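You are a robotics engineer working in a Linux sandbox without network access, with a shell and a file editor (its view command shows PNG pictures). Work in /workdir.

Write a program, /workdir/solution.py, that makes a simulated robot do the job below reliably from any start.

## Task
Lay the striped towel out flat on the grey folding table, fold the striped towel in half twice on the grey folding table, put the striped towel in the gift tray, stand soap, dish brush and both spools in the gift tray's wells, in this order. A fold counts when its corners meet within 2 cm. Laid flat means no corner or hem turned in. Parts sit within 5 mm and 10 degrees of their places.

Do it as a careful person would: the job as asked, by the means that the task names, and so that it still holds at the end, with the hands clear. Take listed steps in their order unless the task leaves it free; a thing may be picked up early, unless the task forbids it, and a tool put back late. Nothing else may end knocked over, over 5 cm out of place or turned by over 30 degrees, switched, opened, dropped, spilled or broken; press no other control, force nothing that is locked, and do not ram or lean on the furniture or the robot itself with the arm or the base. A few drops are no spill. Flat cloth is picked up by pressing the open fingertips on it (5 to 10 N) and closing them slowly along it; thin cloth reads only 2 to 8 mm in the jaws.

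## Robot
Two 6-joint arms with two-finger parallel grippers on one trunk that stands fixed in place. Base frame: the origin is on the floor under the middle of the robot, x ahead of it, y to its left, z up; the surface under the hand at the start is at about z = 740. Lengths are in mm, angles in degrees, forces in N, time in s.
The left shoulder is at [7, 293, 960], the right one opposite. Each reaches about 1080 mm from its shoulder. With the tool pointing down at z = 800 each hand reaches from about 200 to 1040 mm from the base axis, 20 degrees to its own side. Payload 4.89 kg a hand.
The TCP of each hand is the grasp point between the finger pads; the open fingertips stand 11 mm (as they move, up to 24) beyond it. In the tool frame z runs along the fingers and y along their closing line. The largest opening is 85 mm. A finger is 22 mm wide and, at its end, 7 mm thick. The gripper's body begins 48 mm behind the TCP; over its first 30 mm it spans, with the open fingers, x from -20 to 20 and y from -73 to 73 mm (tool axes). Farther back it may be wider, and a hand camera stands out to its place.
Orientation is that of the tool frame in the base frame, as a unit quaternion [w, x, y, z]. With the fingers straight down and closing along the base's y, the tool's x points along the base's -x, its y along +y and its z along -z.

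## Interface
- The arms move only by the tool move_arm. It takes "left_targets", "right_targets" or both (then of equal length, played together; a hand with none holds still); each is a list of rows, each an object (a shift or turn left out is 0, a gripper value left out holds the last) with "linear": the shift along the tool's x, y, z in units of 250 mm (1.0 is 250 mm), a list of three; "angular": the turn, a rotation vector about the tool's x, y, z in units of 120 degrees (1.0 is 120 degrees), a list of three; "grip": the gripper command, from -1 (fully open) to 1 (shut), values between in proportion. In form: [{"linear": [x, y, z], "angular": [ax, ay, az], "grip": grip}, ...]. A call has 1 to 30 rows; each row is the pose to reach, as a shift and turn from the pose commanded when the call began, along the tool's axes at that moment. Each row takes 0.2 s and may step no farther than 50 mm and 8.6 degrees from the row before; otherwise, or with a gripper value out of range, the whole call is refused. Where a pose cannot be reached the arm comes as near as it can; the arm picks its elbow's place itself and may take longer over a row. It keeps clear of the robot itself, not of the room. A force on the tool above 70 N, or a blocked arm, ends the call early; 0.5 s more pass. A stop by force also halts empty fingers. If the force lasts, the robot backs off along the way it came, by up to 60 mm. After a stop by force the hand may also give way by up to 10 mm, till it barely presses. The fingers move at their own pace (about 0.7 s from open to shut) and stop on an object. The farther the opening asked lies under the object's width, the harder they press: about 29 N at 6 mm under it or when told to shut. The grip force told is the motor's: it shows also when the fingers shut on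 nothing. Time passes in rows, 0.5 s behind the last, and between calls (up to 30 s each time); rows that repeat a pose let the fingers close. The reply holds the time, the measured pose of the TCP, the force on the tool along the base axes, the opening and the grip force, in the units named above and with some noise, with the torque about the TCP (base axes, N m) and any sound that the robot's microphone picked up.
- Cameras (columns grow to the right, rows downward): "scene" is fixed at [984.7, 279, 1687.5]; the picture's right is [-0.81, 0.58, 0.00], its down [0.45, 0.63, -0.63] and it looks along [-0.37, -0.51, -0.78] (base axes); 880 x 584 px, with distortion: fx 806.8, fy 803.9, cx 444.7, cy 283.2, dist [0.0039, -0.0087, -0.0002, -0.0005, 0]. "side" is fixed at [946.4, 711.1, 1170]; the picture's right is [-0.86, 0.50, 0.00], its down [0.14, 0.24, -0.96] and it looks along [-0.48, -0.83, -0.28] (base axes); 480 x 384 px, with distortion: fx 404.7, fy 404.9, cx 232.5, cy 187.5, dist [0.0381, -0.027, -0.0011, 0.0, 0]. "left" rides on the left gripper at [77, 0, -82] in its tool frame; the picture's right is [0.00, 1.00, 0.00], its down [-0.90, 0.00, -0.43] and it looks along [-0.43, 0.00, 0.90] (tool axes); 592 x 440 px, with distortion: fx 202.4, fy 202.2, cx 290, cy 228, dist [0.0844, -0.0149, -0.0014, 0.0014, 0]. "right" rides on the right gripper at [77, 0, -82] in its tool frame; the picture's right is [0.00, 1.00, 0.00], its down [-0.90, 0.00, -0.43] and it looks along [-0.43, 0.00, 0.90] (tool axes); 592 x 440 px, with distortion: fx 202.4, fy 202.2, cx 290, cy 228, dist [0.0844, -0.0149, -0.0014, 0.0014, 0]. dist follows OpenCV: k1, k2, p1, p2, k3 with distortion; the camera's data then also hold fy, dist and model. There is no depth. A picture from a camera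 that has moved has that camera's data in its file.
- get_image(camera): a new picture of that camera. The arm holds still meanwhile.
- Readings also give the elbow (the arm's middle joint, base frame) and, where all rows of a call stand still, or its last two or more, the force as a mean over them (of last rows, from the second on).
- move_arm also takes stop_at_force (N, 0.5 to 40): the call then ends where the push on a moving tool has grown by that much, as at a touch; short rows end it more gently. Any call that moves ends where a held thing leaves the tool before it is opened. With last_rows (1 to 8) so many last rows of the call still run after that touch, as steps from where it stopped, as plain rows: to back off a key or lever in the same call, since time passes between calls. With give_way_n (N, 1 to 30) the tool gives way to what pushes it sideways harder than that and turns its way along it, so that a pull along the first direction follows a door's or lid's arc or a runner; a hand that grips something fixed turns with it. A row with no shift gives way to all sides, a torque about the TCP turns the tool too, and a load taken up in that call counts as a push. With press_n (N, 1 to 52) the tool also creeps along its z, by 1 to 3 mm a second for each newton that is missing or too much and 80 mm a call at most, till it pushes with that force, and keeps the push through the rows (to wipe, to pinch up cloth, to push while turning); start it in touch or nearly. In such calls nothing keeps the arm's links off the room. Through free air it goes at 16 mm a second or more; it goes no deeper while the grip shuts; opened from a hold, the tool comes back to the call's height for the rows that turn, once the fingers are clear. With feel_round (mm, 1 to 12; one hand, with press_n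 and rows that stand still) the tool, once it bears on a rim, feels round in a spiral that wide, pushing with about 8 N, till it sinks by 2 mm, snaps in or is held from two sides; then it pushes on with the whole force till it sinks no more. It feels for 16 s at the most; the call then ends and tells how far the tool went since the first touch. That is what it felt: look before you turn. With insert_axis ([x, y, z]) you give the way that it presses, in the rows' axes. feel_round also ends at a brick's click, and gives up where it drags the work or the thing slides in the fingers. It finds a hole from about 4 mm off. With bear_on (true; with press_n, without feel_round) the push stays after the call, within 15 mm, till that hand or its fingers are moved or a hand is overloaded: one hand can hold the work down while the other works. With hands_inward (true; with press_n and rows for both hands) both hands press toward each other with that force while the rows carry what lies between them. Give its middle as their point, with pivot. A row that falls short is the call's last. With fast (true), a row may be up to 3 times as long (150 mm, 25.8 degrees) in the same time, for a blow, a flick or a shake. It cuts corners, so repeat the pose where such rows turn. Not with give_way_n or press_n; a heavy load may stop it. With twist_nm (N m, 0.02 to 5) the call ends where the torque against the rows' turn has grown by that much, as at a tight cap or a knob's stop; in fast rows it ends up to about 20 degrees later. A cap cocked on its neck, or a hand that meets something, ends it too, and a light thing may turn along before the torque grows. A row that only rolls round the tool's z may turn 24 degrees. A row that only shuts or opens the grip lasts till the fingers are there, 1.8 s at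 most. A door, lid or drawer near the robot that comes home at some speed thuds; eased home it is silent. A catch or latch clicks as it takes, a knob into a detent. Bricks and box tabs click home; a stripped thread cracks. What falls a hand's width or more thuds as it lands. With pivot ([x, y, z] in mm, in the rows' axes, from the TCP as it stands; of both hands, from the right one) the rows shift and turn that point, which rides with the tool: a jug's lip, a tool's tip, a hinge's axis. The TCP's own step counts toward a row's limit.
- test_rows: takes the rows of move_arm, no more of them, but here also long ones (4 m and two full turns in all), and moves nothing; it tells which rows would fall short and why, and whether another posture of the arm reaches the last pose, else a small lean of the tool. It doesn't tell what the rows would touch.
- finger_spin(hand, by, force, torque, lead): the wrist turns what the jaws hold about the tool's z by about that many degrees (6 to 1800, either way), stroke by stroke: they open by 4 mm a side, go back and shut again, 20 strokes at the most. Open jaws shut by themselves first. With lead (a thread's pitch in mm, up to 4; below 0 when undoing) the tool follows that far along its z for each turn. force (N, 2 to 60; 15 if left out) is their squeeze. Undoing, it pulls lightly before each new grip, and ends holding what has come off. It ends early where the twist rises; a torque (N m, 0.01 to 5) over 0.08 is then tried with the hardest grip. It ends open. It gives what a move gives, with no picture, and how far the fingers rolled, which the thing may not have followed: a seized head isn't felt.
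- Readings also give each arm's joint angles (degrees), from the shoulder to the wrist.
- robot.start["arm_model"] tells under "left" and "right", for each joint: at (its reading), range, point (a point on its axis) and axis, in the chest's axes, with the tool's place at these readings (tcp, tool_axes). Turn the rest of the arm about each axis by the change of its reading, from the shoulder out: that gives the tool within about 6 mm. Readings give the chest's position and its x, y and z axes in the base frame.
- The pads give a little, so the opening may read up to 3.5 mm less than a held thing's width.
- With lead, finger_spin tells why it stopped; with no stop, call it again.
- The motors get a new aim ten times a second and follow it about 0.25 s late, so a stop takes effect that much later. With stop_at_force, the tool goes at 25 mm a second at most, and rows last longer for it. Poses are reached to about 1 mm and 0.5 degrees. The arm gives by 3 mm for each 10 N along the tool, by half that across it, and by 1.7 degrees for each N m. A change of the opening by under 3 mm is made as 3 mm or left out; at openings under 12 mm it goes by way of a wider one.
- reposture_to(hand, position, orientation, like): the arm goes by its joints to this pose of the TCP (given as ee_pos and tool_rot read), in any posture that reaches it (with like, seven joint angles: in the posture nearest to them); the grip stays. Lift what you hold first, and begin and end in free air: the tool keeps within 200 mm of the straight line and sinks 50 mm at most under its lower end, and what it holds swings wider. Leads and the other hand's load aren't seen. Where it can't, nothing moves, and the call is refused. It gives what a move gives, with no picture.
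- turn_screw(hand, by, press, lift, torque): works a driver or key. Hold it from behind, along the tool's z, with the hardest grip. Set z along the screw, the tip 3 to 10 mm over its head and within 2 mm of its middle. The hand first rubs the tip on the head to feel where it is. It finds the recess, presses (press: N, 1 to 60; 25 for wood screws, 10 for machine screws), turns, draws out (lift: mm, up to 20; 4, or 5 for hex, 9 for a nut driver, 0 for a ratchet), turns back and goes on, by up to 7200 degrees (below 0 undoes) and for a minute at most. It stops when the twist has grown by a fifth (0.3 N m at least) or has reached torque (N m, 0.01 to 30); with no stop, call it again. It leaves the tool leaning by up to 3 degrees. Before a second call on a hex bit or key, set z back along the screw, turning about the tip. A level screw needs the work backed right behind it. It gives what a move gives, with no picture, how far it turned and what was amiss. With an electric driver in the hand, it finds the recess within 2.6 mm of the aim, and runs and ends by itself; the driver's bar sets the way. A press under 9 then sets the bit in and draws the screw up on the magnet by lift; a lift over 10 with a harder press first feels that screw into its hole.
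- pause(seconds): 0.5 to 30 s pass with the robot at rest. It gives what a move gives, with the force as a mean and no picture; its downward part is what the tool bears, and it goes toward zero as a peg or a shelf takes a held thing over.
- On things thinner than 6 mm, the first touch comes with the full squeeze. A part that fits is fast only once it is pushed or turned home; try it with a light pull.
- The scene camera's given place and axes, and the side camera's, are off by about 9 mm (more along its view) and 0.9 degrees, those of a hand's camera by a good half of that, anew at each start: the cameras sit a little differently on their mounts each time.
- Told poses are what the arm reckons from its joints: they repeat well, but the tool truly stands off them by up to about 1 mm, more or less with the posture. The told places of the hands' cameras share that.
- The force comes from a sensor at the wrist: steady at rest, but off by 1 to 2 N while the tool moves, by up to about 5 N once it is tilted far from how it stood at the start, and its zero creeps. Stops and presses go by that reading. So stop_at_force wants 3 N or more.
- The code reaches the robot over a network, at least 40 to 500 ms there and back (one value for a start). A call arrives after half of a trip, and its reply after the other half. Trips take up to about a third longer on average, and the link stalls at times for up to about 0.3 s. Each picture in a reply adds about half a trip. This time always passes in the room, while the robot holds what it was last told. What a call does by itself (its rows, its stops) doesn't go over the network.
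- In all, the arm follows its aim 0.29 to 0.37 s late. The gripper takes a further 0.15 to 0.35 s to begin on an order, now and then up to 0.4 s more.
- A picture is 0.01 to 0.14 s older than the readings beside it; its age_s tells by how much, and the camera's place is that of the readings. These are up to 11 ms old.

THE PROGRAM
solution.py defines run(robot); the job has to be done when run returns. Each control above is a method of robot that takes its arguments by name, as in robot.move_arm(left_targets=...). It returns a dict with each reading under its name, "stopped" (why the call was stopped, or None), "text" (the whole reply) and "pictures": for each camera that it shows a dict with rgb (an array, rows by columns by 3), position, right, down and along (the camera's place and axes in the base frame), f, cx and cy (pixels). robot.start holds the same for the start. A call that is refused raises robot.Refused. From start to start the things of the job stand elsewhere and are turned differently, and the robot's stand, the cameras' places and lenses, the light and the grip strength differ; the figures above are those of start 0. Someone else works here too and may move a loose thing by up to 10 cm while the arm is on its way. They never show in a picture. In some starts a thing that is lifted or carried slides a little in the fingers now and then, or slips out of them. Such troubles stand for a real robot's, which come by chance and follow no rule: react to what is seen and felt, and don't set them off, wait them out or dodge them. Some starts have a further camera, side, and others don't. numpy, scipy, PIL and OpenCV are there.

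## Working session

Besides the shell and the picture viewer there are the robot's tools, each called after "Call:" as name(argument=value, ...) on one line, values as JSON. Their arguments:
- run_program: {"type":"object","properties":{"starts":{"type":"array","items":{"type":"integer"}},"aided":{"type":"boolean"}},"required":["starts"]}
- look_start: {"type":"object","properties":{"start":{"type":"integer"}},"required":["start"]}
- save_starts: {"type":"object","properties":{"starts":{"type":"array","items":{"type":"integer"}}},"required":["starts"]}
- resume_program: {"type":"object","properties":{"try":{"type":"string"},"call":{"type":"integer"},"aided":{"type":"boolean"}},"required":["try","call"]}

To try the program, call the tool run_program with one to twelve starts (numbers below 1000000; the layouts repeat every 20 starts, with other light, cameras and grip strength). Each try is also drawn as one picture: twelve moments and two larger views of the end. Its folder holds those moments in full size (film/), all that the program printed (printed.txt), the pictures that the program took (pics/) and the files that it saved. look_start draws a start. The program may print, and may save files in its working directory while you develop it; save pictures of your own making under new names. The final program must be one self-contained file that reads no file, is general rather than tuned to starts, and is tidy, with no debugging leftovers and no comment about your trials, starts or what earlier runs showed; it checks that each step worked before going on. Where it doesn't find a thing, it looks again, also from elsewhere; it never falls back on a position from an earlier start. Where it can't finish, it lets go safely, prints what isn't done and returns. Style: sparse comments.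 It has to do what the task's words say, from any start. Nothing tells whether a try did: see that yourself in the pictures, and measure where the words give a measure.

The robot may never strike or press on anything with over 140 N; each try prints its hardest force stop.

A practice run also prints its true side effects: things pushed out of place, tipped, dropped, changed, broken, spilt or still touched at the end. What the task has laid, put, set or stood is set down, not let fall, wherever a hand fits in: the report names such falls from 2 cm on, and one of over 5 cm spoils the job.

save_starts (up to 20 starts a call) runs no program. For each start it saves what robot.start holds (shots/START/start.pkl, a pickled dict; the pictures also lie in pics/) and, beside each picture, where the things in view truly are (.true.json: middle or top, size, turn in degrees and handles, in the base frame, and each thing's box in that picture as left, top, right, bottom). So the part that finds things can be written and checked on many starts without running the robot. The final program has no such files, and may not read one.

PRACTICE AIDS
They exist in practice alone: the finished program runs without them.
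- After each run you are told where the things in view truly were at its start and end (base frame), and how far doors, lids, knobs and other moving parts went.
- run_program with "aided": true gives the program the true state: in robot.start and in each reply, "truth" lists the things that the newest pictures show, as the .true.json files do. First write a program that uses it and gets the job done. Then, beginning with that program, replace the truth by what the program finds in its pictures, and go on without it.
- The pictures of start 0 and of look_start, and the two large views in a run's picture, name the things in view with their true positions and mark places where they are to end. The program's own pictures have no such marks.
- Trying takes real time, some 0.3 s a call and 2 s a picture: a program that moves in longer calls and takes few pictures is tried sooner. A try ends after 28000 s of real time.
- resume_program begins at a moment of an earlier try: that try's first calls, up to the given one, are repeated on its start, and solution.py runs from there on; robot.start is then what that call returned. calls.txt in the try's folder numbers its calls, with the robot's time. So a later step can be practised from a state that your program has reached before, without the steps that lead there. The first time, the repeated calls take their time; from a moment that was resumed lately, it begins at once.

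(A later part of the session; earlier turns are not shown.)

```bash
cd /workdir; cat src/60_job.py
```

```text
class Job:
    def __init__(self, robot):
        self.rig = Rig(robot)

    def survey_room(self, _):
        """Finds the tray, calibrates both hand cameras on it, and finds the wall and the table's near edge."""
        rig = self.rig
        views = [View(rig.state["pictures"][h], h, rig.mounts) for h in HANDS if h in rig.state.get("pictures", {})]
        sights = [Tray.sight(v) for v in views]
        for hand, x, y in (("right", 520, -300), ("left", 560, 0), ("right", 700, -300), ("left", 560, 300)):
            if max((s[1] for s in sights), default=0) > 0.65:
                break
            rig.travel(**{hand: pose((x, y, 1060), opening=85)})
            views.append(rig.look(hand))
            sights.append(Tray.sight(views[-1]))
        self.tray, fit = max(sights, key=lambda s: s[1])
        if fit < 0.5:
            raise Trouble("the gift tray was not found")
        for attempt in range(3):
            middle = self.tray.world(vec(35, 0, Tray.PLATE))
            plans = [("right", 300, 0, (0, 0)), ("right", 230, 0, (-20, 10)), ("right", 250, 80, (0, 20)), ("right", 230, 140, (-15, 5)),
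                     ("left", 300, 0, (0, 25)), ("left", 270, 80, (-10, 35)), ("left", 250, -70, (-15, 20))]
            for hand, distance, yaw, lean in plans:
                views.append(rig.look_at(middle, [(hand, distance + k, yaw, np.add(lean, (-k / 5, k / 3))) for k in (0, 25, 50)]))
            rig.travel(left=pose(at_height(middle[:2] + (60, 370), 1020), opening=85), right=pose(at_height(middle[:2] - (60, 0), 1060), opening=85))
            views = [v for v in views if v] + [rig.look(h) for h in HANDS]
            tray, fit = self.tray.refine(views, rig.mounts)
            if fit > 0.7:
                self.tray = tray
                break
            self.tray, views = Tray.sight(views[-1])[0], []
            rig.mounts.update({h: np.zeros(6) for h in HANDS})
        else:
            raise Trouble("the cameras could not be checked against the tray")
        x, y = self.tray.place[:2]
        rig.wall = y - 128 - self.step_in(views, (x + 50, y - 140), -Y, 450, 150, 1)
        self.edge = x - 127 - self.step_in(views, (x - 135, y + 150), -X, 250, 250, -1)
        rig.back = self.edge + 690
        self.middle = vec(np.clip(560, self.edge + 200, self.edge + 330), y + 126 + LONG / 2 + 65)
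        self.rest = vec(max(590, self.edge + 190), self.middle[1])

    def find_tray(self, views):
        """Follows the tray, which may have been pushed."""
        tray, fit = self.tray.refine(views, reaches=(8, 5, 3, 2.5))
        self.note("tray %s %.2f" % (tray.place - self.tray.place, fit))
        if fit < 0.45:
            tray, fit = max((Tray.sight(v)[0].refine(views) for v in views), key=lambda f: f[1])
        if fit > 0.45:
            self.tray = tray

    def check_tray(self):
        self.find_tray([self.rig.look_at(self.tray.world((35, 0, Tray.PLATE)), [("right", 300, 0, (lean, 0)) for lean in (0, -20, 20)])])

    @staticmethod
    def step_in(views, origin, way, far, wide, sign):
        """How far from the origin, along the way, a straight line crosses at which the table turns brighter (sign 1) or darker."""
        points = at_height(origin, TABLE) + np.arange(0, far, 2)[:, None, None] * way + np.arange(-wide, wide, 4)[:, None] * np.cross(way, Z)
        rises = []
        for view in views:
            values, seen = view.sample(view.log.mean(2), points)
            rises.append(np.where(seen[6:] & seen[:-6], sign * (values[6:] - values[:-6]), np.nan))
        rises = np.ma.masked_invalid(np.hstack(rises))
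        return 2 * np.argmax(np.ma.median(rises, axis=1).filled(0) * (rises.count(1) > 40)) + 6

    def off_table(self, points):
        return (points[..., 0] < self.edge - 10) | (points[..., 1] < self.tray.place[1] - 110)

    def see_towel(self, near=None, hands=HANDS):
        """Looks with the given hands, and again from elsewhere until all of the towel shows."""
        rig, views = self.rig, []
        centre, cloth = self.middle if near is None else near, None
        for shift in ((0, 0), (0, 0), (-130, 0), (130, 0), (0, 200), (0, -200)):
            for k in (1, 0.9, 0.8, 0.6, 0.4):
                x, y = k * (centre + shift) + (1 - k) * vec(500, 0)
                goals = {h: pose((x + 35, y + SIDE[h] * 120 * (len(hands) - 1), 1010), opening=85) for h in hands}
                if rig.clearance(goals, skip=1) > 10:
                    rig.travel(**goals)
                    views += [rig.look(h) for h in hands]
                    break
            cloth = Cloth(views, self.middle - (0, 35), vec(380, 495), self.off_table)
            if cloth.whole or (len(hands) == 1 and cloth.area > 4000):
                break
            if cloth.area > 1000:
                centre = (cloth.points.min(0) + cloth.points.max(0)) / 2
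        if cloth.area < 4000:
            raise Trouble("the striped towel was not found")
        cloth.views = views
        return cloth

    def pinch(self, grasps, force=8, thick=False):
        """Presses the open fingertips on the cloth and shuts them slowly; grasps map hands to (pose, slide while closing)."""
        rig = self.rig
        rig.must({h: moved(p, (TABLE + tip_reach(p[6]) + (16 if thick else 7) - p[2]) * Z, p[6]) for h, (p, _) in grasps.items()}, pace=30, hold=thick)
        for rows in (7 if thick else 3, 4, 4):
            rig.move({h: moved(rig.aim[h]) for h in grasps}, hold=rows, press_n=force)
            if all(rig.force(h)[2] > 0.6 * force for h in grasps):
                break
        rig.move(*({h: moved(p, at_height(np.multiply(t, slide), (tip_reach(w) - tip_reach(p[6])) / 2), w)
                    for h, (_, slide) in grasps.items() for p in [rig.aim[h]] for w in [(1 - t) * p[6]]} for t in (0.25, 0.5, 0.75, 1, 1)), press_n=force)
        return all(rig.width(h) > 0.8 for h in grasps)

    def unpinch(self, ways, opening):
        """Opens the fingers pressed on the cloth, so that one stays and the other draws the cloth out along its way."""
        rig = self.rig
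        rig.move({h: moved(rig.aim[h]) for h in ways}, hold=5, press_n=6)
        rig.move(*({h: moved(rig.aim[h], at_height(w / 2 * way, tip_reach(w) - tip_reach(0)), w) for h, way in ways.items()}
                   for w in np.linspace(16, opening, 4)), press_n=6)

    def stroke(self, places, shifts, force=5):
        """Presses the shut fingertips on the cloth at two places and slides them by the shifts; a hand with none pins the cloth."""
        rig, options = self.rig, []
        for order, turned in product(((0, 1), (1, 0)), product((0, 60, -60), repeat=2)):
            start = {h: pose(at_height(places[i], TABLE + tip_reach(0) + 7), yaw, opening=0) for h, i, yaw in zip(HANDS, order, turned)}
            end = {h: moved(start[h], at_height(shifts[i], 0)) for h, i in zip(HANDS, order)}
            options.append((min(rig.clearance(start, end, skip=1, enough=0), 25) - sum(map(abs, turned)) / 30, order, start))
            if options[-1][0] > 20:
                break
        room, order, start = max(options, key=lambda o: o[0])
        if room < 0 or min(self.tray.distance(np.add(places, shifts))) < 20:
            return False
        rig.travel(TABLE + 70, **{h: moved(p, 30 * Z, 0) for h, p in start.items()})
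        rig.must(start, pace=30)
        sliding = {h: at_height(shifts[i], 0) for h, i in zip(HANDS, order) if length(shifts[i])}
        for h in set(HANDS) - set(sliding):
            rig.move({h: moved(rig.aim[h])}, hold=5, press_n=16, bear_on=True)
        rig.move({h: moved(rig.aim[h]) for h in sliding}, hold=3, press_n=force)
        rig.move({h: moved(rig.aim[h], shift) for h, shift in sliding.items()}, pace=8, hold=1, press_n=force)
        rig.move({h: moved(rig.aim[h], 45 * Z) for h in HANDS}, pace=25)
        return True

    def grasp_poses(self, xy, yaws, opening):
        if max(self.tray.distance(xy) - 8, self.tray.depth_in_bay(xy)) < opening / 2 + 14 or xy[0] < self.edge + 25:
            return []
        return [pose(at_height(xy, TABLE + 40), yaw, opening=opening) for yaw in sorted(yaws, key=abs) if abs(yaw) < 215]

    def hang_out(self, places, skip=0, opening=44, force=9):
        """Hangs the towel from one of the places (point, closing line) and draws it out, so that its farthest corner trails."""
        rig = self.rig
        for k in range(0, 90, 15):
            x, start = max(520, self.edge + 135) - k, max(self.tray.place[1] + 165, -90) + k
            top = pose((x, start, 1250))
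            if rig.clearance({"left": moved(top, 12 * Z), "right": rig.HOME["right"]}, skip=1) > 5:
                break
        options, rests = [], [moved(rig.HOME["right"], by) for by in (0 * Z, vec(-40, -120, 0))]
        for xy, way in places:
            for rest, grasp in product(rests, self.grasp_poses(xy, bearing(way) + vec(-270, -90, 90, 270), opening) if xy is not None else ()):
                if rig.clearance({"left": grasp, "right": rest}, {"left": top}, skip=1, enough=5) > 5:
                    options.append((grasp, rest))
                    break
        if not options:
            raise Trouble("no part of the towel can be reached")
        grasp, rest = options[skip % len(options)]
        rig.travel(left=moved(grasp, 60 * Z, opening), right=rest)
        if not self.pinch({"left": (grasp, (0, 0))}, force, thick=True):
            return False
        rise = moved(rig.aim["left"], 140 * Z)
        if rig.move({"left": rise}, {"left": top}, pace=40, hold=4) or rig.width("left") < 0.8:
            return False
        path = [{"left": pose((x, start + ahead, z))} for ahead, z in ((15, 1215), (150, 1150), (530, TABLE + 105))]
        return not rig.move(*path, pace=36) and rig.width("left") > 0.8

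    def take_trailing_tip(self):
        rig = self.rig
        held = rig.at("left")[:2]
        cloth, beyond = self.see_towel(held - (0, 350), ["right"]), held + (0, 150)
        tip = cloth.points[np.linalg.norm(cloth.points - beyond, axis=1).argmax()]
        corners = [c for c in cloth.corners() if c.score > 0.84 and length(c.xy - beyond) > length(tip - beyond) - 40]
        self.note("trailing", cloth, corners)
        xy, way = cloth.spot(corners[0].xy if corners else tip, 44, unit(held - tip))
        for grasp in self.grasp_poses(xy, [wrap(bearing(way) - 90)], 44) if xy is not None else ():
            if rig.clearance({"right": moved(grasp, 90 * Z, 44)}, {"right": grasp}, enough=5) > 5:
                rig.must({"right": moved(grasp, 90 * Z, 44)})
                return self.pinch({"right": (grasp, 22 * way)}, thick=True)

    def take_pair(self, cloth, ends, opening):
        """Pinches a hem at both ends; gives the side, along x, on which the towel will hang from the hands."""
        rig, options = self.rig, []
        places = [(c.at(17 + opening / 2, 10), c.along) if c.score else cloth.spot(c.at(25, 8), opening, c.along) for c in ends]
        if any(xy is None for xy, _ in places):
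            return 0
        for order in ((0, 1), (1, 0)):
            choices = []
            for h, i in zip(HANDS, order):
                xy, way = places[i]
                yaw = wrap(bearing(way) + 90 * SIDE[h])
                choices.append(self.grasp_poses(xy, [yaw, yaw - 360 * np.sign(yaw)], opening))
            for pair in product(*choices):
                grasps = dict(zip(HANDS, pair))
                span = length(pair[0][:2] - pair[1][:2]) - 45
                room = rig.clearance(grasps, {h: moved(p, 100 * Z) for h, p in grasps.items()}, self.holding(span, self.middle, 1040), skip=1, enough=5)
                if room > 5:
                    options.append((abs(pair[0][3]) + abs(pair[1][3]) - 3 * min(room, 30), order, grasps))
        if not options:
            return 0
        _, order, grasps = min(options, key=lambda o: o[0])
        rig.travel(**{h: moved(p, 60 * Z, opening) for h, p in grasps.items()})
        if not self.pinch({h: (grasps[h], opening / 2 * places[i][1]) for h, i in zip(HANDS, order)}, thick=not ends[1].score):
            return 0
        yaw = grasps[HANDS[order.index(0)]][3]
        return np.sign(ends[0].inward @ heading(yaw))

    @staticmethod
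    def holding(span, xy, z, lean=0):
        return {h: pose((xy[0], xy[1] + SIDE[h] * span / 2, z), 0, (lean, 0)) for h in HANDS}

    def stretch_and_lay(self, side, across=False, over=False):
        """Draws the towel taut between the hands and drags it down so that it trails to the given side; gives the span."""
        rig = self.rig
        span = length(rig.at("left")[:2] - rig.at("right")[:2]) - 5
        x, y = self.middle + (0, 30 * across)
        lift = [{h: moved(rig.aim[h], Z * max(0, TABLE + 125 - rig.aim[h][2])) for h in HANDS}, self.holding(span, (x, y), 1045)]
        if rig.clearance(*lift, skip=1, enough=5) < 5 or rig.move(*lift, pace=36):
            return 0
        if "force" not in str(rig.move(self.holding(480, (x, y), 1045), pace=5, stop_at_force=3.5)) or min(map(rig.width, HANDS)) < 0.8:
            return 0
        span = rig.at("left")[1] - rig.at("right")[1] - 4
        self.note("span %.0f" % span)
        y = max(y, self.tray.place[1] + 126 + span / 2 + 95)
        end = x - side * (WIDE / 2 - 20)
        for run, lean in ((390, 0), (390, -12), (390, -24), (340, -24), (280, -24)):
            path = [self.holding(span, (max(end + side * run * k, 270), y), z, lean * k)
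                    for k, z in ((1, 1015), (0.62, 955), (0.08, TABLE + 72), (0, TABLE + 62))]
            if rig.clearance(*path, enough=0) > 0:
                break
        if rig.move(path[0], pace=30, hold=2) or rig.move(*path[1:], pace=30):
            return 0
        if over:
            rig.move(self.holding(span - 20, (end - side * 25, y), TABLE + 40), pace=12)
            return span
        # The last bit goes back and inward, which sweeps the hanging corners out from under the hem.
        if rig.move(self.holding(span - 50, (end + side * 12, y), TABLE + 29), pace=12):
            return 0
        rig.move({h: moved(rig.aim[h]) for h in HANDS}, hold=4, press_n=6)
        spread = ((0, 8, 12), (0, 16, 24), (0, 24, 36), (0, 30, 46), (8, 37, 46), (15, 44, 46), (22, 50, 46), (27, 53, 46))
        rig.move(*({h: moved(rig.aim[h], vec(-side * back, SIDE[h] * out, tip_reach(w) - tip_reach(0)), w) for h in HANDS}
                   for back, out, w in spread), press_n=6)
        return span

    def flatten(self):
        """Hangs the towel by a hem and lays it down again until it lies flat; gives its corners."""
        rig, hung, stalls, best, last, narrow = self.rig, 0, 0, 0, None, 0
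        for attempt in range(40):
            cloth, under = self.see_towel(), False
            ring = cloth.sheet()
            self.note("flatten %d %.2f" % (attempt, cloth.area / LONG / WIDE), cloth, cloth.corners())
            if ring is not None:
                ring, under = self.smooth(ring, 4 + attempt / 6)
                if ring is not None:
                    return ring
< truncated lines 250-336 >
...= [cloth and next((c for c in cloth.corners() if c.score > 0.8 and length(c.xy - p) < 45 and c.inward @ (sheet.mean(0) - p) > 60), None)
                    for cloth, p in zip(cloths, sheet)]
            whole = [i for i, c in enumerate(seen) if c and c.whole]
            if None in cloths or not whole:
                break
            sheet = sheet + np.median([seen[i].xy - sheet[i] for i in whole], axis=0)
            ring = np.array([c.xy if i in whole else p for i, (c, p) in enumerate(zip(seen, sheet))])
            short = np.triu(full - np.linalg.norm(ring[:, None] - ring, axis=2)) - 3 * np.isfinite(shortfalls)
            self.note("smooth %s whole %s" % (short[np.triu_indices(4, 1)].round(), whole))
            inner = ring + 12 * np.array([unit(sheet.mean(0) - p) for p in ring])
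            if len(whole) < 4:
                gaps = {i: min(cloths[i].points - ring[i], key=length, default=vec(99, 0)) for i in set(range(4)) - set(whole)}
                i, cut = max(gaps.items(), key=lambda g: length(g[1]))
                self.note("flap %d %s" % (i, cut))
                if length(cut) > min(36, 0.75 * cuts[i] - 1):
                    return None, cuts[i] < np.inf
                cuts[i] = length(cut)
                way = unit(cut + (inner[i] - ring[i]) / 2)
                flap = (2 * length(cut) + 8) * way
                done = self.stroke([ring[i] + flap, ring[i] + 240 * unit(way + unit(inner[i] - ring[i]))], [-flap - 4 * way, vec(0, 0)], 4)
            elif short.max() > slack:
                pair = np.unravel_index(short.argmax(), short.shape)
                if short.max() > 0.8 * shortfalls[pair]:
                    return None, short.max() > 6
                shortfalls[pair] = short.max()
                apart = (short.max() / 2 + 6) * unit(ring[pair[0]] - ring[pair[1]])
                done = self.stroke(inner[list(pair)], [apart, -apart])
            else:
                pack = Pack(self.see_towel())
                widths = [np.ptp(pack.extent(1, u)) - WIDE for u in np.linspace(pack.low[0] + 25, pack.high[0] - 25, 9)]
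                lengths = [np.ptp(pack.extent(0, v, 32)) - LONG for v in np.linspace(pack.low[1] + 45, pack.high[1] - 45, 4)]
                self.note("edges %s %s" % (np.round(widths), np.round(lengths)))
                return ring if min(widths) > -10 and min(lengths) > -16 else None, False
            if not done:
                break
        return None, False

    def see_pack(self, near, level, seek=True):
        """The folded towel from straight above; it is sought if it does not lie near the place."""
        for attempt in range(3):
            view = self.rig.look_at(at_height(near, level), [(h, 290, 0, (lean, 0)) for lean in (0, -20) for h in HANDS[::-1]])
            cloth = view and Cloth([view], near, 220, self.off_table, 1, level)
            pack = Pack(cloth) if cloth and cloth.area > 4000 else None
            if not seek or (pack and length(pack.middle - near) < 25):
                break
            points = (cloth if pack else self.see_towel()).points
            near = (points.min(0) + points.max(0)) / 2
        return pack

    @staticmethod
    def lay_path(hold, end, toward, hang, drag, lean, floor=TABLE):
        """Poses that lift a towel which hangs by `hang`, drag it down along `toward` and end at `end`."""
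        middle, across = np.mean([p[:2] for p in hold.values()], axis=0), vec(-toward[1], toward[0])
        spin = wrap(4 * (bearing(toward) - next(iter(hold.values()))[3])) / 4
        path = [{h: pose(at_height(p, floor + hang + 60), p[3]) for h, p in hold.items()}]
        for back, height, tilt in ((hang + drag + 35, hang + 55, 0), (hang + drag - 55, hang + 10, 0.2), (30, 52, 0.9), (0, 35, 1)):
            path.append({h: pose(at_height(end - back * toward + (turn(Z, spin)[:2, :2] @ (p[:2] - middle) @ across) * across, floor + height),
                                 p[3] + spin, tilt * lean * toward) for h, p in hold.items()})
        return path

    def fold_long(self, ring, opening=38):
        """Pinches the middle line, lifts the towel so that its halves hang together, and lays it over; gives where it lies."""
        rig, options, toward, line = self.rig, [], -Y[:2], unit(ring[2:].mean(0) - ring[:2].mean(0))
        places = [ring[:2].mean(0) + 15 * line, ring[2:].mean(0) - 15 * line]
        for hands, x, shift, *turns in product(permutations(HANDS), (620, 570), (0, 40), (0, -180, 180), (0, -180, 180)):
            hold = {h: pose(at_height(p, TABLE + 40), wrap(2 * bearing(line)) / 2 + t, opening=opening) for h, p, t in zip(hands, places, turns)}
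            centre = vec(max(x, self.middle[0]), self.middle[1] + shift)
            path = self.lay_path(hold, centre + (LONG / 4 - 7) * toward, toward, (LONG - opening) / 2 + 5, 55, 40)
            path.append({h: moved(p, -45 * axes_of(p)[:, 2]) for h, p in path[-1].items()})
            room = rig.clearance(hold, *path, skip=1, enough=3)
            cost = 620 - x + shift + sum(abs(p[3]) for p in hold.values())
            options.append((min(room, 30) - cost / 20 if room > 3 else -np.inf, hold, path, centre))
        room, hold, path, centre = max(options, key=lambda o: o[0])
        if room > -np.inf and min(self.tray.distance(places)) > opening / 2 + 15:
            rig.travel(**{h: moved(p, 50 * Z, opening) for h, p in hold.items()})
            if self.pinch({h: (p, (0, 0)) for h, p in hold.items()}):
                if not rig.move(*path[:2], pace=25, hold=8) and min(map(rig.width, HANDS)) > 0.8 and not rig.move(*path[2:-1], pace=22):
                    rig.grip(left=24, right=24)
                    rig.move(path[-1], pace=15)
        self.put_down()
        return centre

    def top_corner(self, guess, level, reach=30):
        view = self.rig.look_at(at_height(guess.at(10, 10), level), [(h, 165, 0, (lean, 0)) for lean in (0, -20, 20) for h in HANDS])
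        if not view:
            raise Trouble("a corner of the towel is out of sight")
        corner = Cloth([view], guess.at(20, 40), 100, self.off_table, 1, level).top_corner(guess, reach)
        self.note("top", mark=corner)
        return corner

    def take_corners(self, corners, grasps):
        """Pinches both layers at each of the corners, more widely where one stayed behind; gives how much cloth each hand has gathered."""
        rig, gathered = self.rig, {}
        rig.travel(TABLE + 90, **{h: moved(p, 35 * Z, p[6]) for h, p in grasps.items()})
        for force, draw in ((6, 11.5), (8, 6), (10, 6)):
            self.pinch({h: (p, (p[6] / 2 - draw) * corners[h].inward) for h, p in grasps.items()}, force, thick=True)
            self.note("pinched %s" % [round(rig.width(h), 1) for h in corners])
            gathered.update({h: p[6] for h, p in grasps.items()})
            thin = {h: -corners[h].inward for h in grasps if rig.width(h) < (3.6 if h == "left" else 2.8)}
            if not thin:
                return gathered
            opening = max(gathered.values())
            self.unpinch(thin, opening)
            grasps = {h: moved(rig.aim[h], at_height(-way, 20), opening + 2) for h, way in thin.items()}
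            rig.move({h: moved(rig.aim[h], 20 * Z) for h in thin}, grasps, hold=2)

    def turn_over(self, loose, goals):
        """Turns the loose corners over onto their goals; gives how far the pinch has drawn the towel."""
        rig, seen = self.rig, goals["left"]
        grasps = {h: pose(at_height(c.at(12, 22.5), TABLE + 40), bearing(c.along), opening=40) for h, c in loose.items()}
        gathered = {h: p[6] for h, p in grasps.items()}

        def arc(shift, lean):
            ends = {h: pose(at_height(c.at(12, gathered[h] - 3) + shift, TABLE + 40), bearing(c.along)) for h, c in goals.items()}
            return [{h: tipped(at_height(p, TABLE + z), p[3], -tilt * lean * goals[h].inward) for h in HANDS for p in [grasps[h] + k * (ends[h] - grasps[h])]}
                    for k, z, tilt in ((0.14, 45, 0), (0.3, 72, 0.1), (0.45, 85, 0.3), (0.75, 66, 0.75), (1, 26, 1))]

        lean = next((k for k in (50, 42, 34, 25) if rig.clearance(grasps, *arc(0, k), skip=1, enough=3) > 3), None)
        gathered = lean and self.take_corners(loose, grasps)
        if not gathered:
            raise Trouble("the folded towel could not be taken by its corners")
        if rig.move(*arc(0, lean)[:3], pace=18):
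            rig.move(arc(0, lean)[2], pace=18)
        now = Cloth([rig.look("left")], seen.at(20, 40), 100, step=1, level=TABLE + 9).top_corner(seen, 22)
        self.note("flight %s lean %d" % ([round(rig.width(h), 1) for h in loose], lean), mark=now)
        shift = now.xy - seen.xy if now.score > 0.55 else 8 * seen.inward
        if rig.move(*arc(shift, lean)[3:], pace=15, hold=1):
            rig.move(arc(shift, lean)[-1], pace=15, hold=1)
        rig.grip(left=24, right=24)
        back = {h: moved(rig.aim[h], -30 * axes_of(rig.aim[h])[:, 2]) for h in HANDS}
        rig.move(back, pace=10)
        rig.move({h: pose(at_height(p[:2] + 25 * goals[h].inward, TABLE + 125), p[3]) for h, p in back.items()})
        return shift

    def fold_across(self, pack, slack):
        """Checks the first fold and turns the far half onto the near one; gives the packet if it has landed true."""
        goals, loose = ({h: self.top_corner(pack.corner(int(h == "left"), far), TABLE + 7, 20) for h in HANDS} for far in (0, 1))
        near, far = goals["left"], loose["left"]
        excess = [2 * length(c["left"].xy - c["right"].xy) + 4 - LONG for c in (goals, loose)]
        under = [vec(e if c.overhang[0] < 3 else -c.overhang[0], d.overhang[1] - c.overhang[1]) for e, c, d in zip(excess, (near, far), (far, near))]
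        self.note("fold1 size %s excess %s under %s" % (pack.size, np.round(excess), np.round(under).tolist()))
        if min(near.score, far.score) < 0.7 or max(map(length, under)) > slack + 1 or abs(length(near.xy - far.xy) - WIDE) > 12:
            raise Trouble("the corners do not meet after the first fold")
        shift = self.turn_over(loose, goals)
        pack = self.see_pack(near.at(98, 66) + shift, TABLE + 13)
        self.note("turned landing %s" % (pack and pack.size.round().tolist()))
        if not self.is_packet(pack):
            raise Trouble("a layer stayed behind in the second fold")
        return pack

    @staticmethod
    def is_packet(pack):
        return pack is not None and abs(pack.size[0] - 198) < 16 and abs(pack.size[1] - 116) < 25

    def carry_packet(self, pack, to_bay=False, grip=63):
        """Takes the packet by its last crease, one finger on it and one beside it, so that its hems hang straight, and lays it down."""
        place, toward, floor = (self.tray.bay(), self.tray.turn[:2, 0], Tray.FLOOR) if to_bay else (self.rest, X[:2], TABLE)
        rig, opening, inward = self.rig, grip + 10, -pack.across
        spots = {h: pack.at(pack.low[0] + pack.size[0] / 2 + 76 * SIDE[h], pack.low[1] + 133 - grip + opening / 2) for h in HANDS}
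        hold = {h: pose(at_height(p, TABLE + 40), bearing(-inward) - 90 * SIDE[h], opening=opening) for h, p in spots.items()}
        held = {h: moved(p, at_height(opening / 2 * inward, 0)) for h, p in hold.items()}
        for back, lean in product((136, 116), (0, 12, 24, -12)):
            # The hems trail over the tray's rim, which keeps them from being tucked under.
            path = self.lay_path(held, place + (69 - grip) * toward, toward, 139 - grip, 0, 0, floor)
            path = [{h: moved(p, 30 * Z) for h, p in path[0].items()}] + [{h: moved(p, at_height(-b * toward, rise)) + pose(0 * Z, 0, k * lean * toward, 0) for h, p in path[-1].items()}
                                                   for b, rise, k in ((back, 126, 1), (back, 66, 1), (86, 44, 0.8), (36, 14, 0.3), (0, 0, 0))]
            if rig.clearance(hold, *path, skip=1, enough=0) > 0 and rig.clearance({"left": moved(path[1]["left"], 15 * X)}, skip=1) > -np.inf:
                break
        else:
            raise Trouble("the towel cannot be carried from where it lies")
        self.note("stow drag %d lean %d" % (back, lean))
        rig.travel(**{h: moved(p, 50 * Z, opening) for h, p in hold.items()})
        if self.pinch({h: (p, opening / 2 * inward) for h, p in hold.items()}, thick=True):
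            self.note("stow pinched")
            if not (rig.move(path[0], pace=25, hold=3) or rig.move(*path[1:3], pace=30, hold=3) or rig.move(*path[3:], pace=22)):
                self.unpinch({h: toward for h in HANDS}, grip - 4)
                rig.move({h: moved(rig.aim[h], 90 * Z) for h in HANDS})
        self.put_down()

    def put_down(self):
        """Lowers whatever cloth the hands still hold, opens them and lifts them clear."""
        rig = self.rig
        holding = [h for h in HANDS if rig.aim[h][6] < 12 and rig.width(h) > 0.8 and rig.aim[h][2] > TABLE + 70]
        if holding:
            rig.move({h: moved(rig.aim[h], (TABLE + 70 - rig.aim[h][2]) * Z) for h in holding}, pace=35)
        rig.grip(**{h: max(50, rig.aim[h][6]) for h in HANDS})
        low = {h: p for h, p in rig.aim.items() if p[2] < TABLE + 125}
        if low:
            rig.move({h: pose(at_height(p, TABLE + 130), p[3]) for h, p in low.items()})

    def neat(self, pack, level, slack):
        """Whether the packet's corners lie together."""
        if not self.is_packet(pack):
            self.note("judge none %s" % (pack and pack.size))
            return False
        corner = self.top_corner(pack.corner(1, 0), level, 25)
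        self.note("judge %.2f size %s overhang %s" % (corner.score, pack.size, corner.overhang))
        return corner.score > 0.85 and length(corner.overhang) < slack + 3

    def stowed(self, slack):
        """Whether the packet lies within the bay with its corners together."""
        pack = self.see_pack(self.tray.bay(), TABLE + 15, seek=False)
        if not self.neat(pack, TABLE + 16, slack):
            return False
        depth = self.tray.depth_in_bay(pack.at(*np.array(list(product(*zip(pack.low, (pack.high[0], pack.low[1] + 128))))).T)).min()
        self.note("bay depth %.0f" % depth)
        return depth > -4

    def place_towel(self, attempt):
        """One go at the towel, from however it lies to the bay."""
        slack = min(13 + attempt / 2, 17)
        if attempt:
            self.check_tray()
            self.unfold()
        pack = self.see_pack(self.fold_long(self.flatten()), TABLE + 5)
        if not pack or np.abs(pack.size - (LONG / 2, WIDE)).max() > 25:
            raise Trouble("the first fold is uneven")
        self.carry_packet(self.fold_across(pack, slack))
        pack = self.see_pack(self.rest, TABLE + 10)
        if not self.neat(pack, TABLE + 12, slack):
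            raise Trouble("the towel's corners do not meet")
        self.check_tray()
        self.carry_packet(pack, to_bay=True)
        if not self.stowed(slack):
            raise Trouble("the towel does not lie neatly in the tray")

    def note(self, *a, **k):
        pass
```

```bash
cd /workdir; sed -n 240,340p src/60_job.py
```

```text
        """Hangs the towel by a hem and lays it down again until it lies flat; gives its corners."""
        rig, hung, stalls, best, last, narrow = self.rig, 0, 0, 0, None, 0
        for attempt in range(40):
            cloth, under = self.see_towel(), False
            ring = cloth.sheet()
            self.note("flatten %d %.2f" % (attempt, cloth.area / LONG / WIDE), cloth, cloth.corners())
            if ring is not None:
                ring, under = self.smooth(ring, 4 + attempt / 6)
                if ring is not None:
                    return ring
                cloth = self.see_towel()
            corners = cloth.corners()
            stalls, best = (0, cloth.area) if cloth.area > 1.04 * best else (stalls + 1, best)
            good = [c for c in corners if c.score > 0.85]
            pairs = [(a.score + b.score + length(a.xy - b.xy) / LONG + 0.2 * (a.whole + b.whole), (a, b))
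                     for a, b in combinations(good, 2) if a.hem == b.hem and 190 < length(a.xy - b.xy) < LONG + 20]
            for corner in good:
                end, run = cloth.hem_end(corner)
                if run > 290:
                    pairs.append((corner.score + 0.7 + run / LONG, (corner, end)))
            side = 0
            for _, ends in sorted(pairs, key=lambda p: 0.05 * (p[1][0].hem == last) - p[0]) if narrow < 2 and stalls < 2 + 3 * (best > 0.85 * LONG * WIDE) else ():
                side = self.take_pair(cloth, ends, 30 if stalls and best < 0.65 * LONG * WIDE else 40)
                if side or rig.aim["left"][6] == 0:
                    self.note("pair %s %s side %d under %d" % (ends[0].xy, ends[1].xy, side, under))
                    last = ends[0].hem
                    break
            if side:
                # Cloth that is tucked under the towel comes free when the towel is turned over.
                span = self.stretch_and_lay(-side if under else side, over=under)
                narrow = narrow + 1 if span < 265 and best > 0.7 * LONG * WIDE and not under else 0
            elif rig.aim["left"][6] > 0:
                places = [(c.at(32, 15), c.along) for c in corners if c.score > 0.86]
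                places += [cloth.spot(tip, 44) for tip in (*cloth.tips(), cloth.points.mean(0))]
                if self.hang_out(places, hung // 2) and self.take_trailing_tip():
                    self.stretch_and_lay(1, across=True)
                hung, stalls, best, last, narrow = hung + 1, 0, 0, None, 0
            self.put_down()
        raise Trouble("the towel could not be laid flat")

    def unfold(self):
        """Opens a folded towel by its two uppermost corners, which share a hem: a small, light pinch takes one layer alone."""
        rig = self.rig
        for opening in (27, 30):
            pack = Pack(self.see_towel())
            if pack.size[0] > 0.6 * LONG or abs(pack.along[0]) > 0.5:
                return
            if self.tray.distance(pack.middle) < 30:
                self.carry_packet(pack)
                pack = Pack(self.see_towel())
            top = self.top_corner(pack.corner(1, 0), TABLE + 10)
            below = top.shifted(-np.clip(top.overhang, 0, 20) / 2 @ [top.along, top.inward])
            first, *seconds = (pose(at_height(c.at(inset + w / 2, 13), TABLE + 40), bearing(c.along) + 90, opening=w)
                               for c, inset, w in ((top, 3, opening), (below, 8, 30), (below, 12, 36)))
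            aside = pose(at_height(top.at(122, 132), TABLE + 85), first[3])
            if rig.clearance({**rig.HOME, "right": first}, {"right": aside}, {"left": moved(seconds[1], 70 * Z, 36)}, {"left": seconds[1]}, skip=1, enough=0) < 0:
                return
            rig.travel(**{**rig.HOME, "right": moved(first, 50 * Z, opening)})
            held = self.pinch({"right": (first, (0, 0))}, 6, thick=True)
            self.note("unfold first %.1f" % rig.width("right"))
            if held:
                rig.move({"right": moved(first, 25 * Z)}, {"right": aside}, pace=25)
                for second in seconds:
                    rig.move({"left": moved(second, 50 * Z, second[6])}, hold=3)
                    if self.pinch({"left": (second, (0, 0))}, 7, thick=True):
                        self.note("unfold second %.1f" % rig.width("left"))
                        self.stretch_and_lay(1)
                        break
            self.put_down()
            if held:
                return

    def close_ups(self, places, level=TABLE + 2):
        """The cloth round each of the places as seen from close above; None where no hand gets there."""
        rig, found = self.rig, [None] * len(places)
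        for pair in np.argsort([p[0] for p in places]).reshape(-1, 2):
            hands = dict(zip(HANDS, sorted(pair, key=lambda i: -places[i][1])))
            goals = {h: rig.view_pose(h, at_height(places[i], level), 165) for h, i in hands.items()}
            if rig.clearance(goals, skip=1) > 15:
                rig.travel(TABLE + 60, **goals)
                views = {i: rig.look(h) for h, i in hands.items()}
            else:
                views = {i: rig.look_at(at_height(places[i], level), [(k, 165, 0, (lean, 0)) for lean in (0, -20, 20) for k in (h, HANDS[h == "left"])])
                         for h, i in hands.items()}
            for i, view in views.items():
                found[i] = view and Cloth([view], places[i], 100, step=1, level=level)
        return found

    def smooth(self, sheet, slack):
        """Strokes the open towel flat and square; gives its corners or None, and whether a corner is caught under it."""
        # A slight shear this way brings the lower layer of the first fold out to the far hem, where it has to be pinched.
        ring = sheet - np.outer((0, 5, 5, 0), X[:2])
        full = np.linalg.norm(ring[:, None] - ring, axis=2)
        cuts, shortfalls = np.full(4, np.inf), np.full((4, 4), np.inf)
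        for _ in range(10):
            cloths = self.close_ups(ring)
            seen = [cloth and next((c for c in cloth.corners() if c.score > 0.8 and length(c.xy - p) < 45 and c.inward @ (sheet.mean(0) - p) > 60), None)
                    for cloth, p in zip(cloths, sheet)]
            whole = [i for i, c in enumerate(seen) if c and c.whole]
            if None in cloths or not whole:
                break
```

```bash
cd /workdir; cat src/70_wells.py src/80_run.py src/55_parts.py
```

```text
def grip_pose(kind, foot, yaw, lean, opening=np.nan):
    """The hand's pose on a part that stands at `foot`; the wrist leans toward its camera, so the pads stay upright."""
    hand = pose(foot + (kind.grip + 8 + 0.16 * abs(lean)) * Z, yaw, lean * heading(yaw + 180), opening)
    return moved(hand, (8 - tip_reach(2 * kind.radius)) * axes_of(hand)[:, 2], opening)


class Wells:
    """Stands the parts in the tray's wells with the right hand."""

    def __init__(self, job):
        self.job, self.rig = job, job.rig
        self.tried, self.felt, self.seated = [False] * 4, [0] * 4, [None] * 4

    def survey(self, count):
        """Checks the wells and gives the loose parts; each count looks from other places."""
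        rig, job, views = self.rig, self.job, []
        places = [(330, -200), (190, -20), (50, -190), (-130, -60)] if count % 2 else [(-110, -180), (30, -30), (170, -190), (310, -50)]
        for xy in sorted(places, reverse=bool(rig.at("right")[0] > job.tray.place[0] + 50)):
            options = [("right", 330 - 40 * (count % 2), -25 * (count % 3), lean) for lean in ((0, 0), (0, 12), (-15, 12), (-28, 20))]
            views.append(rig.look_at(job.tray.world(at_height(xy, TABLE)), options))
        views = [v for v in views if v]
        job.find_tray(views)
        for i, kind in enumerate(KINDS):
            part = self.in_well(i)
            shows = self.felt[i] and Part(kind.above(Tray.PLATE - Tray.FLOOR), part.middle).fit(views, (X, Y, Z), (2, 1.5, 1)).score > 0.17
            self.seated[i] = part if shows or self.felt[i] > 1 else None
        loose = []
        for kind in dict.fromkeys(KINDS):
            missing = sum(k is kind and not p for k, p in zip(KINDS, self.seated))
            loose += find_parts(kind, missing, views, job.tray, [p for p in self.seated if p] + loose)
        return loose

    def in_well(self, index):
        return Part(KINDS[index], at_height(self.job.tray.well(index), Tray.FLOOR + KINDS[index].height / 2))

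    def obstacles(self, others):
        """Spheres round the other parts, and round the tray with the towel in it."""
        xy = np.mgrid[-112:113:16, -112:113:16].reshape(2, -1).T
        top = np.where((np.abs(xy - Tray.BAY[0]) < Tray.BAY[1] - 12).all(1), TABLE + 36, Tray.RIM - 3 * (xy[:, 0] > 50))
        return np.vstack([p.spheres() for p in others] or [np.zeros((1, 4))]), np.c_[self.job.tray.world(np.c_[xy, top - 13]), np.full(len(xy), 13)]

    def grasps(self, part):
        """Ways to take a part, the best first: the pose on it, and the yaw and lean that the hand has with the part upright."""
        kind, wide = part.kind, 2 * part.kind.radius + 16
        if part.upright:
            ways = sorted(product(range(-180, 91, 30), (0, 10, 20, 30, 40, -15, -30)), key=lambda w: abs(w[0] + 90) / 6 + abs(w[1]) + 15 * (w[1] < 0))
            return [(grip_pose(kind, part.foot, yaw, lean, wide), yaw, lean) for yaw, lean in ways]
        ways = []
        for lean, end, spin in product((40, 50, 30), (1, -1)[:1 + (kind is SPOOL)], (0, -360, 360)):
            yaw = bearing(end * part.axis) + spin
            hand = pose(part.middle + end * (kind.grip + 8 + 0.16 * lean - kind.height / 2) * part.axis, yaw, (90 - lean) * heading(yaw))
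            if abs(yaw + 45) < 200:
                ways.append((moved(hand, (8 - tip_reach(2 * kind.radius)) * axes_of(hand)[:, 2], wide), yaw, lean))
        return ways

    def route(self, part, well, yaw, lean, before, parts, tray):
        """The poses from over the part's place to over the well, as low as there is room."""
        rig, kind, frame = self.rig, part.kind, self.job.tray
        ends = [end for end in (-90, -60, -120, -30, -150, 0, 90)
                if rig.clearance({"right": grip_pose(kind, at_height(well, Tray.FLOOR), end, lean, 2 * kind.radius + 10)}, things=parts, skip=1) > 10]
        beside, corner = vec(185, frame.local(well)[1]), vec(170, -175)
        for height, vias, end in product((34, 48, 82), ([], [beside], [corner, beside], [(-170, -170), corner, beside]), ends[:2]):
            feet = [at_height(p, max(TABLE + height, part.foot[2] + 8)) for p in (part.middle, *(frame.world((*v, 0)) for v in vias), well)]
            passed = np.vstack([np.linspace(a, b, 2 + int(length(b - a) / 15)) for a, b in zip(feet, feet[1:])])
            body = Part(kind, kind.height / 2 * Z).spheres()
            if gap((body + np.pad(passed, ((0, 0), (0, 1)))[:, None]).reshape(-1, 4), np.vstack([parts, tray])) > 3:
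                poses = [grip_pose(kind, foot, a, lean) for foot, a in zip(feet, np.linspace(yaw, end, len(feet)))]
                if rig.clearance(*before, *({"right": p} for p in poses), things=parts, skip=1, enough=6) > 6:
                    return poses

    def plan(self, part, well, others):
        """The poses over the part and on it, the way to the well and the hand's lean."""
        parts, tray = self.obstacles(others)
        things = np.vstack([parts, tray]) if self.job.tray.distance(part.middle) else parts
        for need in (12, 5):
            for grasp, yaw, lean in self.grasps(part):
                above = moved(grasp, -75 * axes_of(grasp)[:, 2], grasp[6])
                if self.rig.clearance({"right": grasp}, {"right": above}, things=things, skip=1, enough=need) > need:
                    rise = [] if part.upright else [moved(grasp, 45 * Z)]
                    poses = self.route(part, well, yaw, lean, [{"right": p} for p in (grasp, *rise)], parts, tray)
                    if poses:
                        return above, grasp, rise + poses, lean

    def holds(self, kind):
        return abs(self.rig.width("right") - 2 * kind.radius + 2) < 4

    def carry(self, part, index, others, unseen=False):
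        """Takes a part to its well, or back if it does not go in; says whether it went down to the well's floor."""
        rig, job, kind = self.rig, self.job, part.kind
        for _ in range(3):
            plan = self.plan(part, job.tray.well(index), others)
            if not plan:
                return False
            above, grasp, route, lean = plan
            rig.travel(TABLE + 115, right=above)
            seen = part if unseen else part.fit([rig.look("right")])
            job.note("close %s %.2f y%d l%d" % (seen.middle - part.middle, seen.score, grasp[3], lean), part=seen)
            if seen.score < 0.6 and not unseen:
                return False
            shift, part = seen.middle - part.middle, seen
            if length(shift) < 5:
                break
        above, grasp, route[0] = (moved(p, shift, p[6]) for p in (above, grasp, route[0]))
        rig.must({"right": above}, {"right": moved(above, (grasp - above)[:3] * 0.15)})
        if rig.move({"right": grasp}, pace=10, stop_at_force=6):
            rig.move({"right": above})
            return False
        rig.grip(right=2 * kind.radius - 12)
        job.note("gripped %.1f" % rig.width("right"), part=part)
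        try:
            return self.holds(kind) and not rig.move({"right": route[0]}, pace=12) and self.deliver(kind, index, route, lean)
        finally:
            self.release(kind)

    def deliver(self, kind, index, route, lean):
        rig, job = self.rig, self.job
        if rig.move(*({"right": p} for p in route[1:]), pace=20, hold=1) or not self.holds(kind):
            return False
        tray, fit = job.tray.refine([rig.look("right")], reaches=(6, 4, 2.5, 2))
        job.note("hover %s %.2f" % (tray.place - job.tray.place, fit), kind=kind, foot=rig.at("right") - grip_pose(kind, 0 * Z, route[-1][3], lean)[:3])
        if fit > 0.35 and length(tray.place - job.tray.place) < 8:
            job.tray = tray
        seat = grip_pose(kind, at_height(job.tray.well(index), Tray.FLOOR), route[-1][3], lean)
        self.tried[index] = True
        rig.must({"right": moved(seat, (route[-1][2] - seat[2]) * Z)}, hold=1)
        rig.move({"right": moved(seat, -3 * Z)}, pace=3, stop_at_force=4)
        job.note("down %s" % (rig.at("right") - seat[:3]))
        if rig.at("right")[2] > seat[2] + 4:
            rig.move({"right": moved(rig.aim["right"])}, hold=2, press_n=8, feel_round=5, insert_axis=(-rig.axes("right")[2]).tolist())
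            job.note("felt %s %s" % (rig.at("right") - seat[:3], rig.state["text"].split("chest axes")[1][60:400]))
        if rig.at("right")[2] > seat[2] + 4 and self.holds(kind):
            rig.move(*({"right": p} for p in route[::-1] if np.allclose(length(p[4:6]), abs(lean))), pace=15)
            return False
        return self.holds(kind)

    def release(self, kind):
        """Lowers a part that is still held until it stands, then opens and lifts the hand."""
        rig = self.rig
        if self.holds(kind) and rig.force("right")[2] < 2:
            rig.move({"right": moved(rig.aim["right"], (TABLE + 28 - rig.aim["right"][2]) * Z)}, pace=4, stop_at_force=4)
        rig.grip(right=2 * kind.radius + 10)
        rig.move({"right": moved(rig.aim["right"], 25 * Z)}, {"right": moved(rig.aim["right"], 80 * Z)}, pace=15)

    def fill(self, attempt):
        stalls = attempt
        for count in range(attempt, attempt + 16):
            loose = self.survey(count)
            self.job.note("survey %s %s" % ([bool(p) for p in self.seated], [(p.kind.name, p.middle.round().tolist(), round(float(p.score), 2)) for p in loose]))
            if all(self.seated):
                return
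            index = next(i for i in (0, 1, 3, 2) if not self.seated[i])
            parts = sorted((p for p in loose if p.kind is KINDS[index]), key=lambda p: -p.middle[0])
            # A part that shows nowhere else may be stuck in its well.
            unseen = not parts and self.tried[index] and stalls % 2 == 1
            part = self.in_well(index) if unseen else parts[stalls % len(parts)] if parts else None
            done = bool(part) and self.carry(part, index, [p for p in self.seated + loose if p and p is not part], unseen)
            self.felt[index] += done and (unseen or not self.felt[index])
            stalls = 0 if done else stalls + 1
        raise Trouble("not all parts could be stood in their wells")


def succeeds(job, step, attempt):
    try:
        step(attempt)
        return True
    except (Trouble, job.rig.robot.Refused, ValueError, IndexError) as trouble:
        print(f"Setback: {trouble}.")
        job.note("setback %s" % trouble, error=trouble)
        job.put_down()
        job.rig.retreat()
        return False


def run(robot):
    job = Job(robot)
    steps = [("finding the gift tray", job.survey_room, 3), ("folding the towel and laying it in the tray", job.place_towel, 12),
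             ("standing the parts in their wells", Wells(job).fill, 3)]
    for i, (_, step, tries) in enumerate(steps):
        if not any(succeeds(job, step, attempt) for attempt in range(tries)):
            print("Not done:", "; ".join(name for name, *_ in steps[i:]) + ".")
            return
    job.rig.retreat()
    print("Done.")
class Kind:
    """A round part, as convex pieces (layer, rings of height and radius) from the foot up, and the colours of its two layers."""

    def __init__(self, name, radius, height, grip, colours, pieces):
        self.name, self.radius, self.height, self.grip, self.colours, self.pieces = name, radius, height, grip, np.array(colours), pieces

    def above(self, level):
        pieces = [(layer, [(max(z, level), r) for z, r in rings]) for layer, rings in self.pieces if rings[-1][0] > level]
        return Kind(self.name, self.radius, self.height, self.grip, self.colours, pieces)


SOAP = Kind("soap", 26.5, 34, 17, [(-0.23, -0.31), (-0.02, -0.08)],
            [(0, [(0, 25), (3, 26.5), (30, 26.5), (34, 23.5)]), (1, [(34, 23)]), (0, [(34.1, 8.5)])])
BRUSH = Kind("dish brush", 22, 63, 18, [(0.28, -0.27), (0.1, -0.28)],
             [(1, [(0, 21.5), (19, 20)]), (0, [(19, 21), (23, 22), (31, 22), (37, 13)]), (0, [(37, 12.5), (46, 12.5)]),
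              (0, [(45, 12.5), (50, 17), (57, 17), (63, 8)])])
SPOOL = Kind("spool", 16, 50, 24, [(-0.48, 0.29), (0.16, -0.25)],
             [(1, [(0, 16), (3, 16)]), (0, [(3, 15.2), (47, 15.2)]), (1, [(47, 16), (50, 16)])])
KINDS = SOAP, BRUSH, SPOOL, SPOOL


class Part:
    RING = np.array([heading(a) for a in range(0, 360, 15)])

    def __init__(self, kind, middle, axis=Z):
        self.kind, self.middle, self.axis, self.score = kind, np.asarray(middle, float), unit(axis), 0.0
        self.foot = self.middle - kind.height / 2 * self.axis
        self.upright = self.axis[2] > 0.7

    def spheres(self):
        r, side = min(self.kind.radius, 12), self.RING[::3] @ self.frame()
        return np.array([(*(self.foot + z * self.axis + (self.kind.radius - r) * d), r)
                         for z in np.linspace(r - 2, self.kind.height - r + 2, 4) for d in side])

    def frame(self):
        first = unit(np.cross(self.axis, X if self.upright else Z))
        return np.array([first, np.cross(self.axis, first)])

    def outlines(self, view):
        """The pieces' layers and points in the picture, the farthest first."""
        side = self.RING @ self.frame()
        pieces = self.kind.pieces[::1 if (view.pose()[0] - self.middle) @ self.axis > 0 else -1]
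        return [(layer, view.project(np.vstack([self.foot + z * self.axis + r * side for z, r in rings]))) for layer, rings in pieces]

    def draw(self, view, low, size, blur):
        """How much of each pixel of a patch the two layers cover."""
        image = np.zeros((3 * size[1], 3 * size[0], 2), np.uint8)
        for layer, uv in self.outlines(view):
            cv2.fillConvexPoly(image, cv2.convexHull(np.int32(16 * (3 * (uv - low) + 1))), (255 * (1 - layer), 255 * layer), shift=4)
        return cv2.GaussianBlur(np.float32(cv2.resize(image, size, interpolation=cv2.INTER_AREA)) / 255, (0, 0), blur)

    def compare(self, view, blur):
        """A function that gives the colour errors of a part near this one, and the score of this one; None if it hardly shows."""
        uv = np.vstack([uv for _, uv in self.outlines(view)])
        if np.abs(uv).max() > 2000:
            return None
        margin = 4 + 2 * blur + np.ptp(uv, axis=0).min() / 12
        low, high = np.int32(np.maximum(uv.min(0) - margin, 0)), np.int32(np.minimum(uv.max(0) + margin, view.free.shape[::-1]))
        if min(high - low) < 12 or max(high - low) > 330:
            return None
        size, window = tuple((high - low).tolist()), np.s_[low[1]:high[1], low[0]:high[0]]
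        body = self.draw(view, low, size, 0.5).sum(2) > 0.5
        if (body * view.free[window]).sum() < 0.75 * max(body.sum(), 0.6 * cv2.contourArea(cv2.convexHull(np.float32(uv))), 60):
            return None
        used = (cv2.dilate(np.uint8(body), disc(margin)) * view.free[window]) > 0
        seen = cv2.GaussianBlur(view.chroma[window], (0, 0), blur * 0.7)[used]

        def explain(part):
            cover = np.c_[part.draw(view, low, size, np.hypot(0.7 * blur, 1))[used], np.ones(len(seen))]
            colours = np.linalg.solve(cover.T @ cover + np.diag([3, 3, 0]), cover.T @ seen)
            return seen - cover @ colours, colours[:2] + colours[2], cover[:, :2].sum(0) / body.sum()

        errors, colours, shares = explain(self)
        weight = 1 / np.sqrt(1 + (errors ** 2).sum(1, keepdims=True) / (4 * (errors ** 2).sum(1).mean()))
        off = np.linalg.norm(colours - self.kind.colours, axis=1) - 0.3 * np.linalg.norm(self.kind.colours, axis=1)
        score = 1 - errors.var(0).sum() / seen.var(0).sum() - 5 * np.maximum(off, 0) @ shares
        return (lambda part: (weight * explain(part)[0]).ravel() / np.sqrt(len(seen) * seen.var(0).sum()) * len(seen) ** 0.25), score

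    def fit(self, views, ways=(X, Y), blurs=(4, 4, 3, 2, 1.2, 1)):
        """The part shifted along the ways, and turned if it lies, so that it matches the views."""
        def changed(part, x):
            return Part(self.kind, part.middle + x[:len(ways)] @ ways, turn(Z, 2 * x[len(ways):].sum()) @ part.axis)

        part, steps = self, 0.6 * np.eye(len(ways) + (not self.upright))
        for blur in blurs:
            tests = [t for v in views for t in [part.compare(v, blur)] if t]
            if not tests:
                return part
            errors = [np.concatenate([t[0](changed(part, x)) for t in tests]) for x in (0 * steps[0], *steps, *-steps)]
            J = (np.array(errors[1:len(steps) + 1]) - errors[len(steps) + 1:]).T / 1.2
            part = changed(part, np.clip(-1.2 * np.linalg.solve(J.T @ J + 1e-5 * np.eye(len(steps)), J.T @ errors[0]), -7, 7))
        scores = [t[1] for v in views for t in [part.compare(v, 1.5)] if t]
        part.score = np.mean(sorted(scores)[(len(scores) - 1) // 2:]) if scores else 0
        return part


def hints(kind, views, grid):
    """Places where a patch of about the kind's size stands out in one of its colours, the clearest first."""
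    found = []
    for colour, height, out in ((kind.colours[0], 0.6, 0.9 - 0.5 * (kind is BRUSH)), (kind.colours[int(kind is SPOOL)], 1, 0)):
        best, points = np.zeros(grid.shape, np.float32), grid.points(TABLE + height * kind.height)
        for view in views:
            toward = (view.pose()[0] - points) * (1, 1, 0)
            values, seen = view.sample(view.chroma, points + out * kind.radius * toward / np.maximum(np.linalg.norm(toward, axis=2, keepdims=True), 60))
            likeness = np.float32(np.clip(1 - np.linalg.norm(values - colour, axis=2) / length(colour), 0, 1) * seen)
            inner, outer = (cv2.GaussianBlur(likeness, (0, 0), k * kind.radius / grid.step) for k in (0.6, 1.5))
            best = np.maximum(best, inner - outer)
        found += [(best[i, j], grid.xy((i, j))) for i, j in np.argwhere((best == cv2.dilate(best, disc(20 / grid.step))) & (best > 0.07))]
    return [xy for _, xy in sorted(found, key=lambda f: -f[0])]


def find_parts(kind, count, views, tray, known):
    """Up to `count` parts of a kind that stand or lie outside the wells."""
    grid, found = Grid(tray.place[:2] + (110, -90), vec(400, 290), 3), []
    for axes in ([Z], [at_height(heading(a), 0) for a in range(0, 360, 30)]):
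        for xy in hints(kind, views, grid)[:14] if len(found) < count else ():
            if all(length(xy - p.middle[:2]) > p.kind.radius + 8 for p in found + known) and len(found) < count:
                on_tray = tray.distance(xy) == 0
                guesses = [Part(kind, at_height(xy, TABLE + 15 * on_tray + (kind.height / 2 if a[2] else kind.radius)), a).fit(views, blurs=()) for a in axes]
                part = max(guesses, key=lambda p: p.score)
                part = part.fit(views, (X, Y, Z)[:2 + on_tray]) if part.score > -0.1 else part
                if part.score > 0.68 and all(length(part.middle - p.middle) > 28 for p in found + known):
                    found.append(part)
    return found
```

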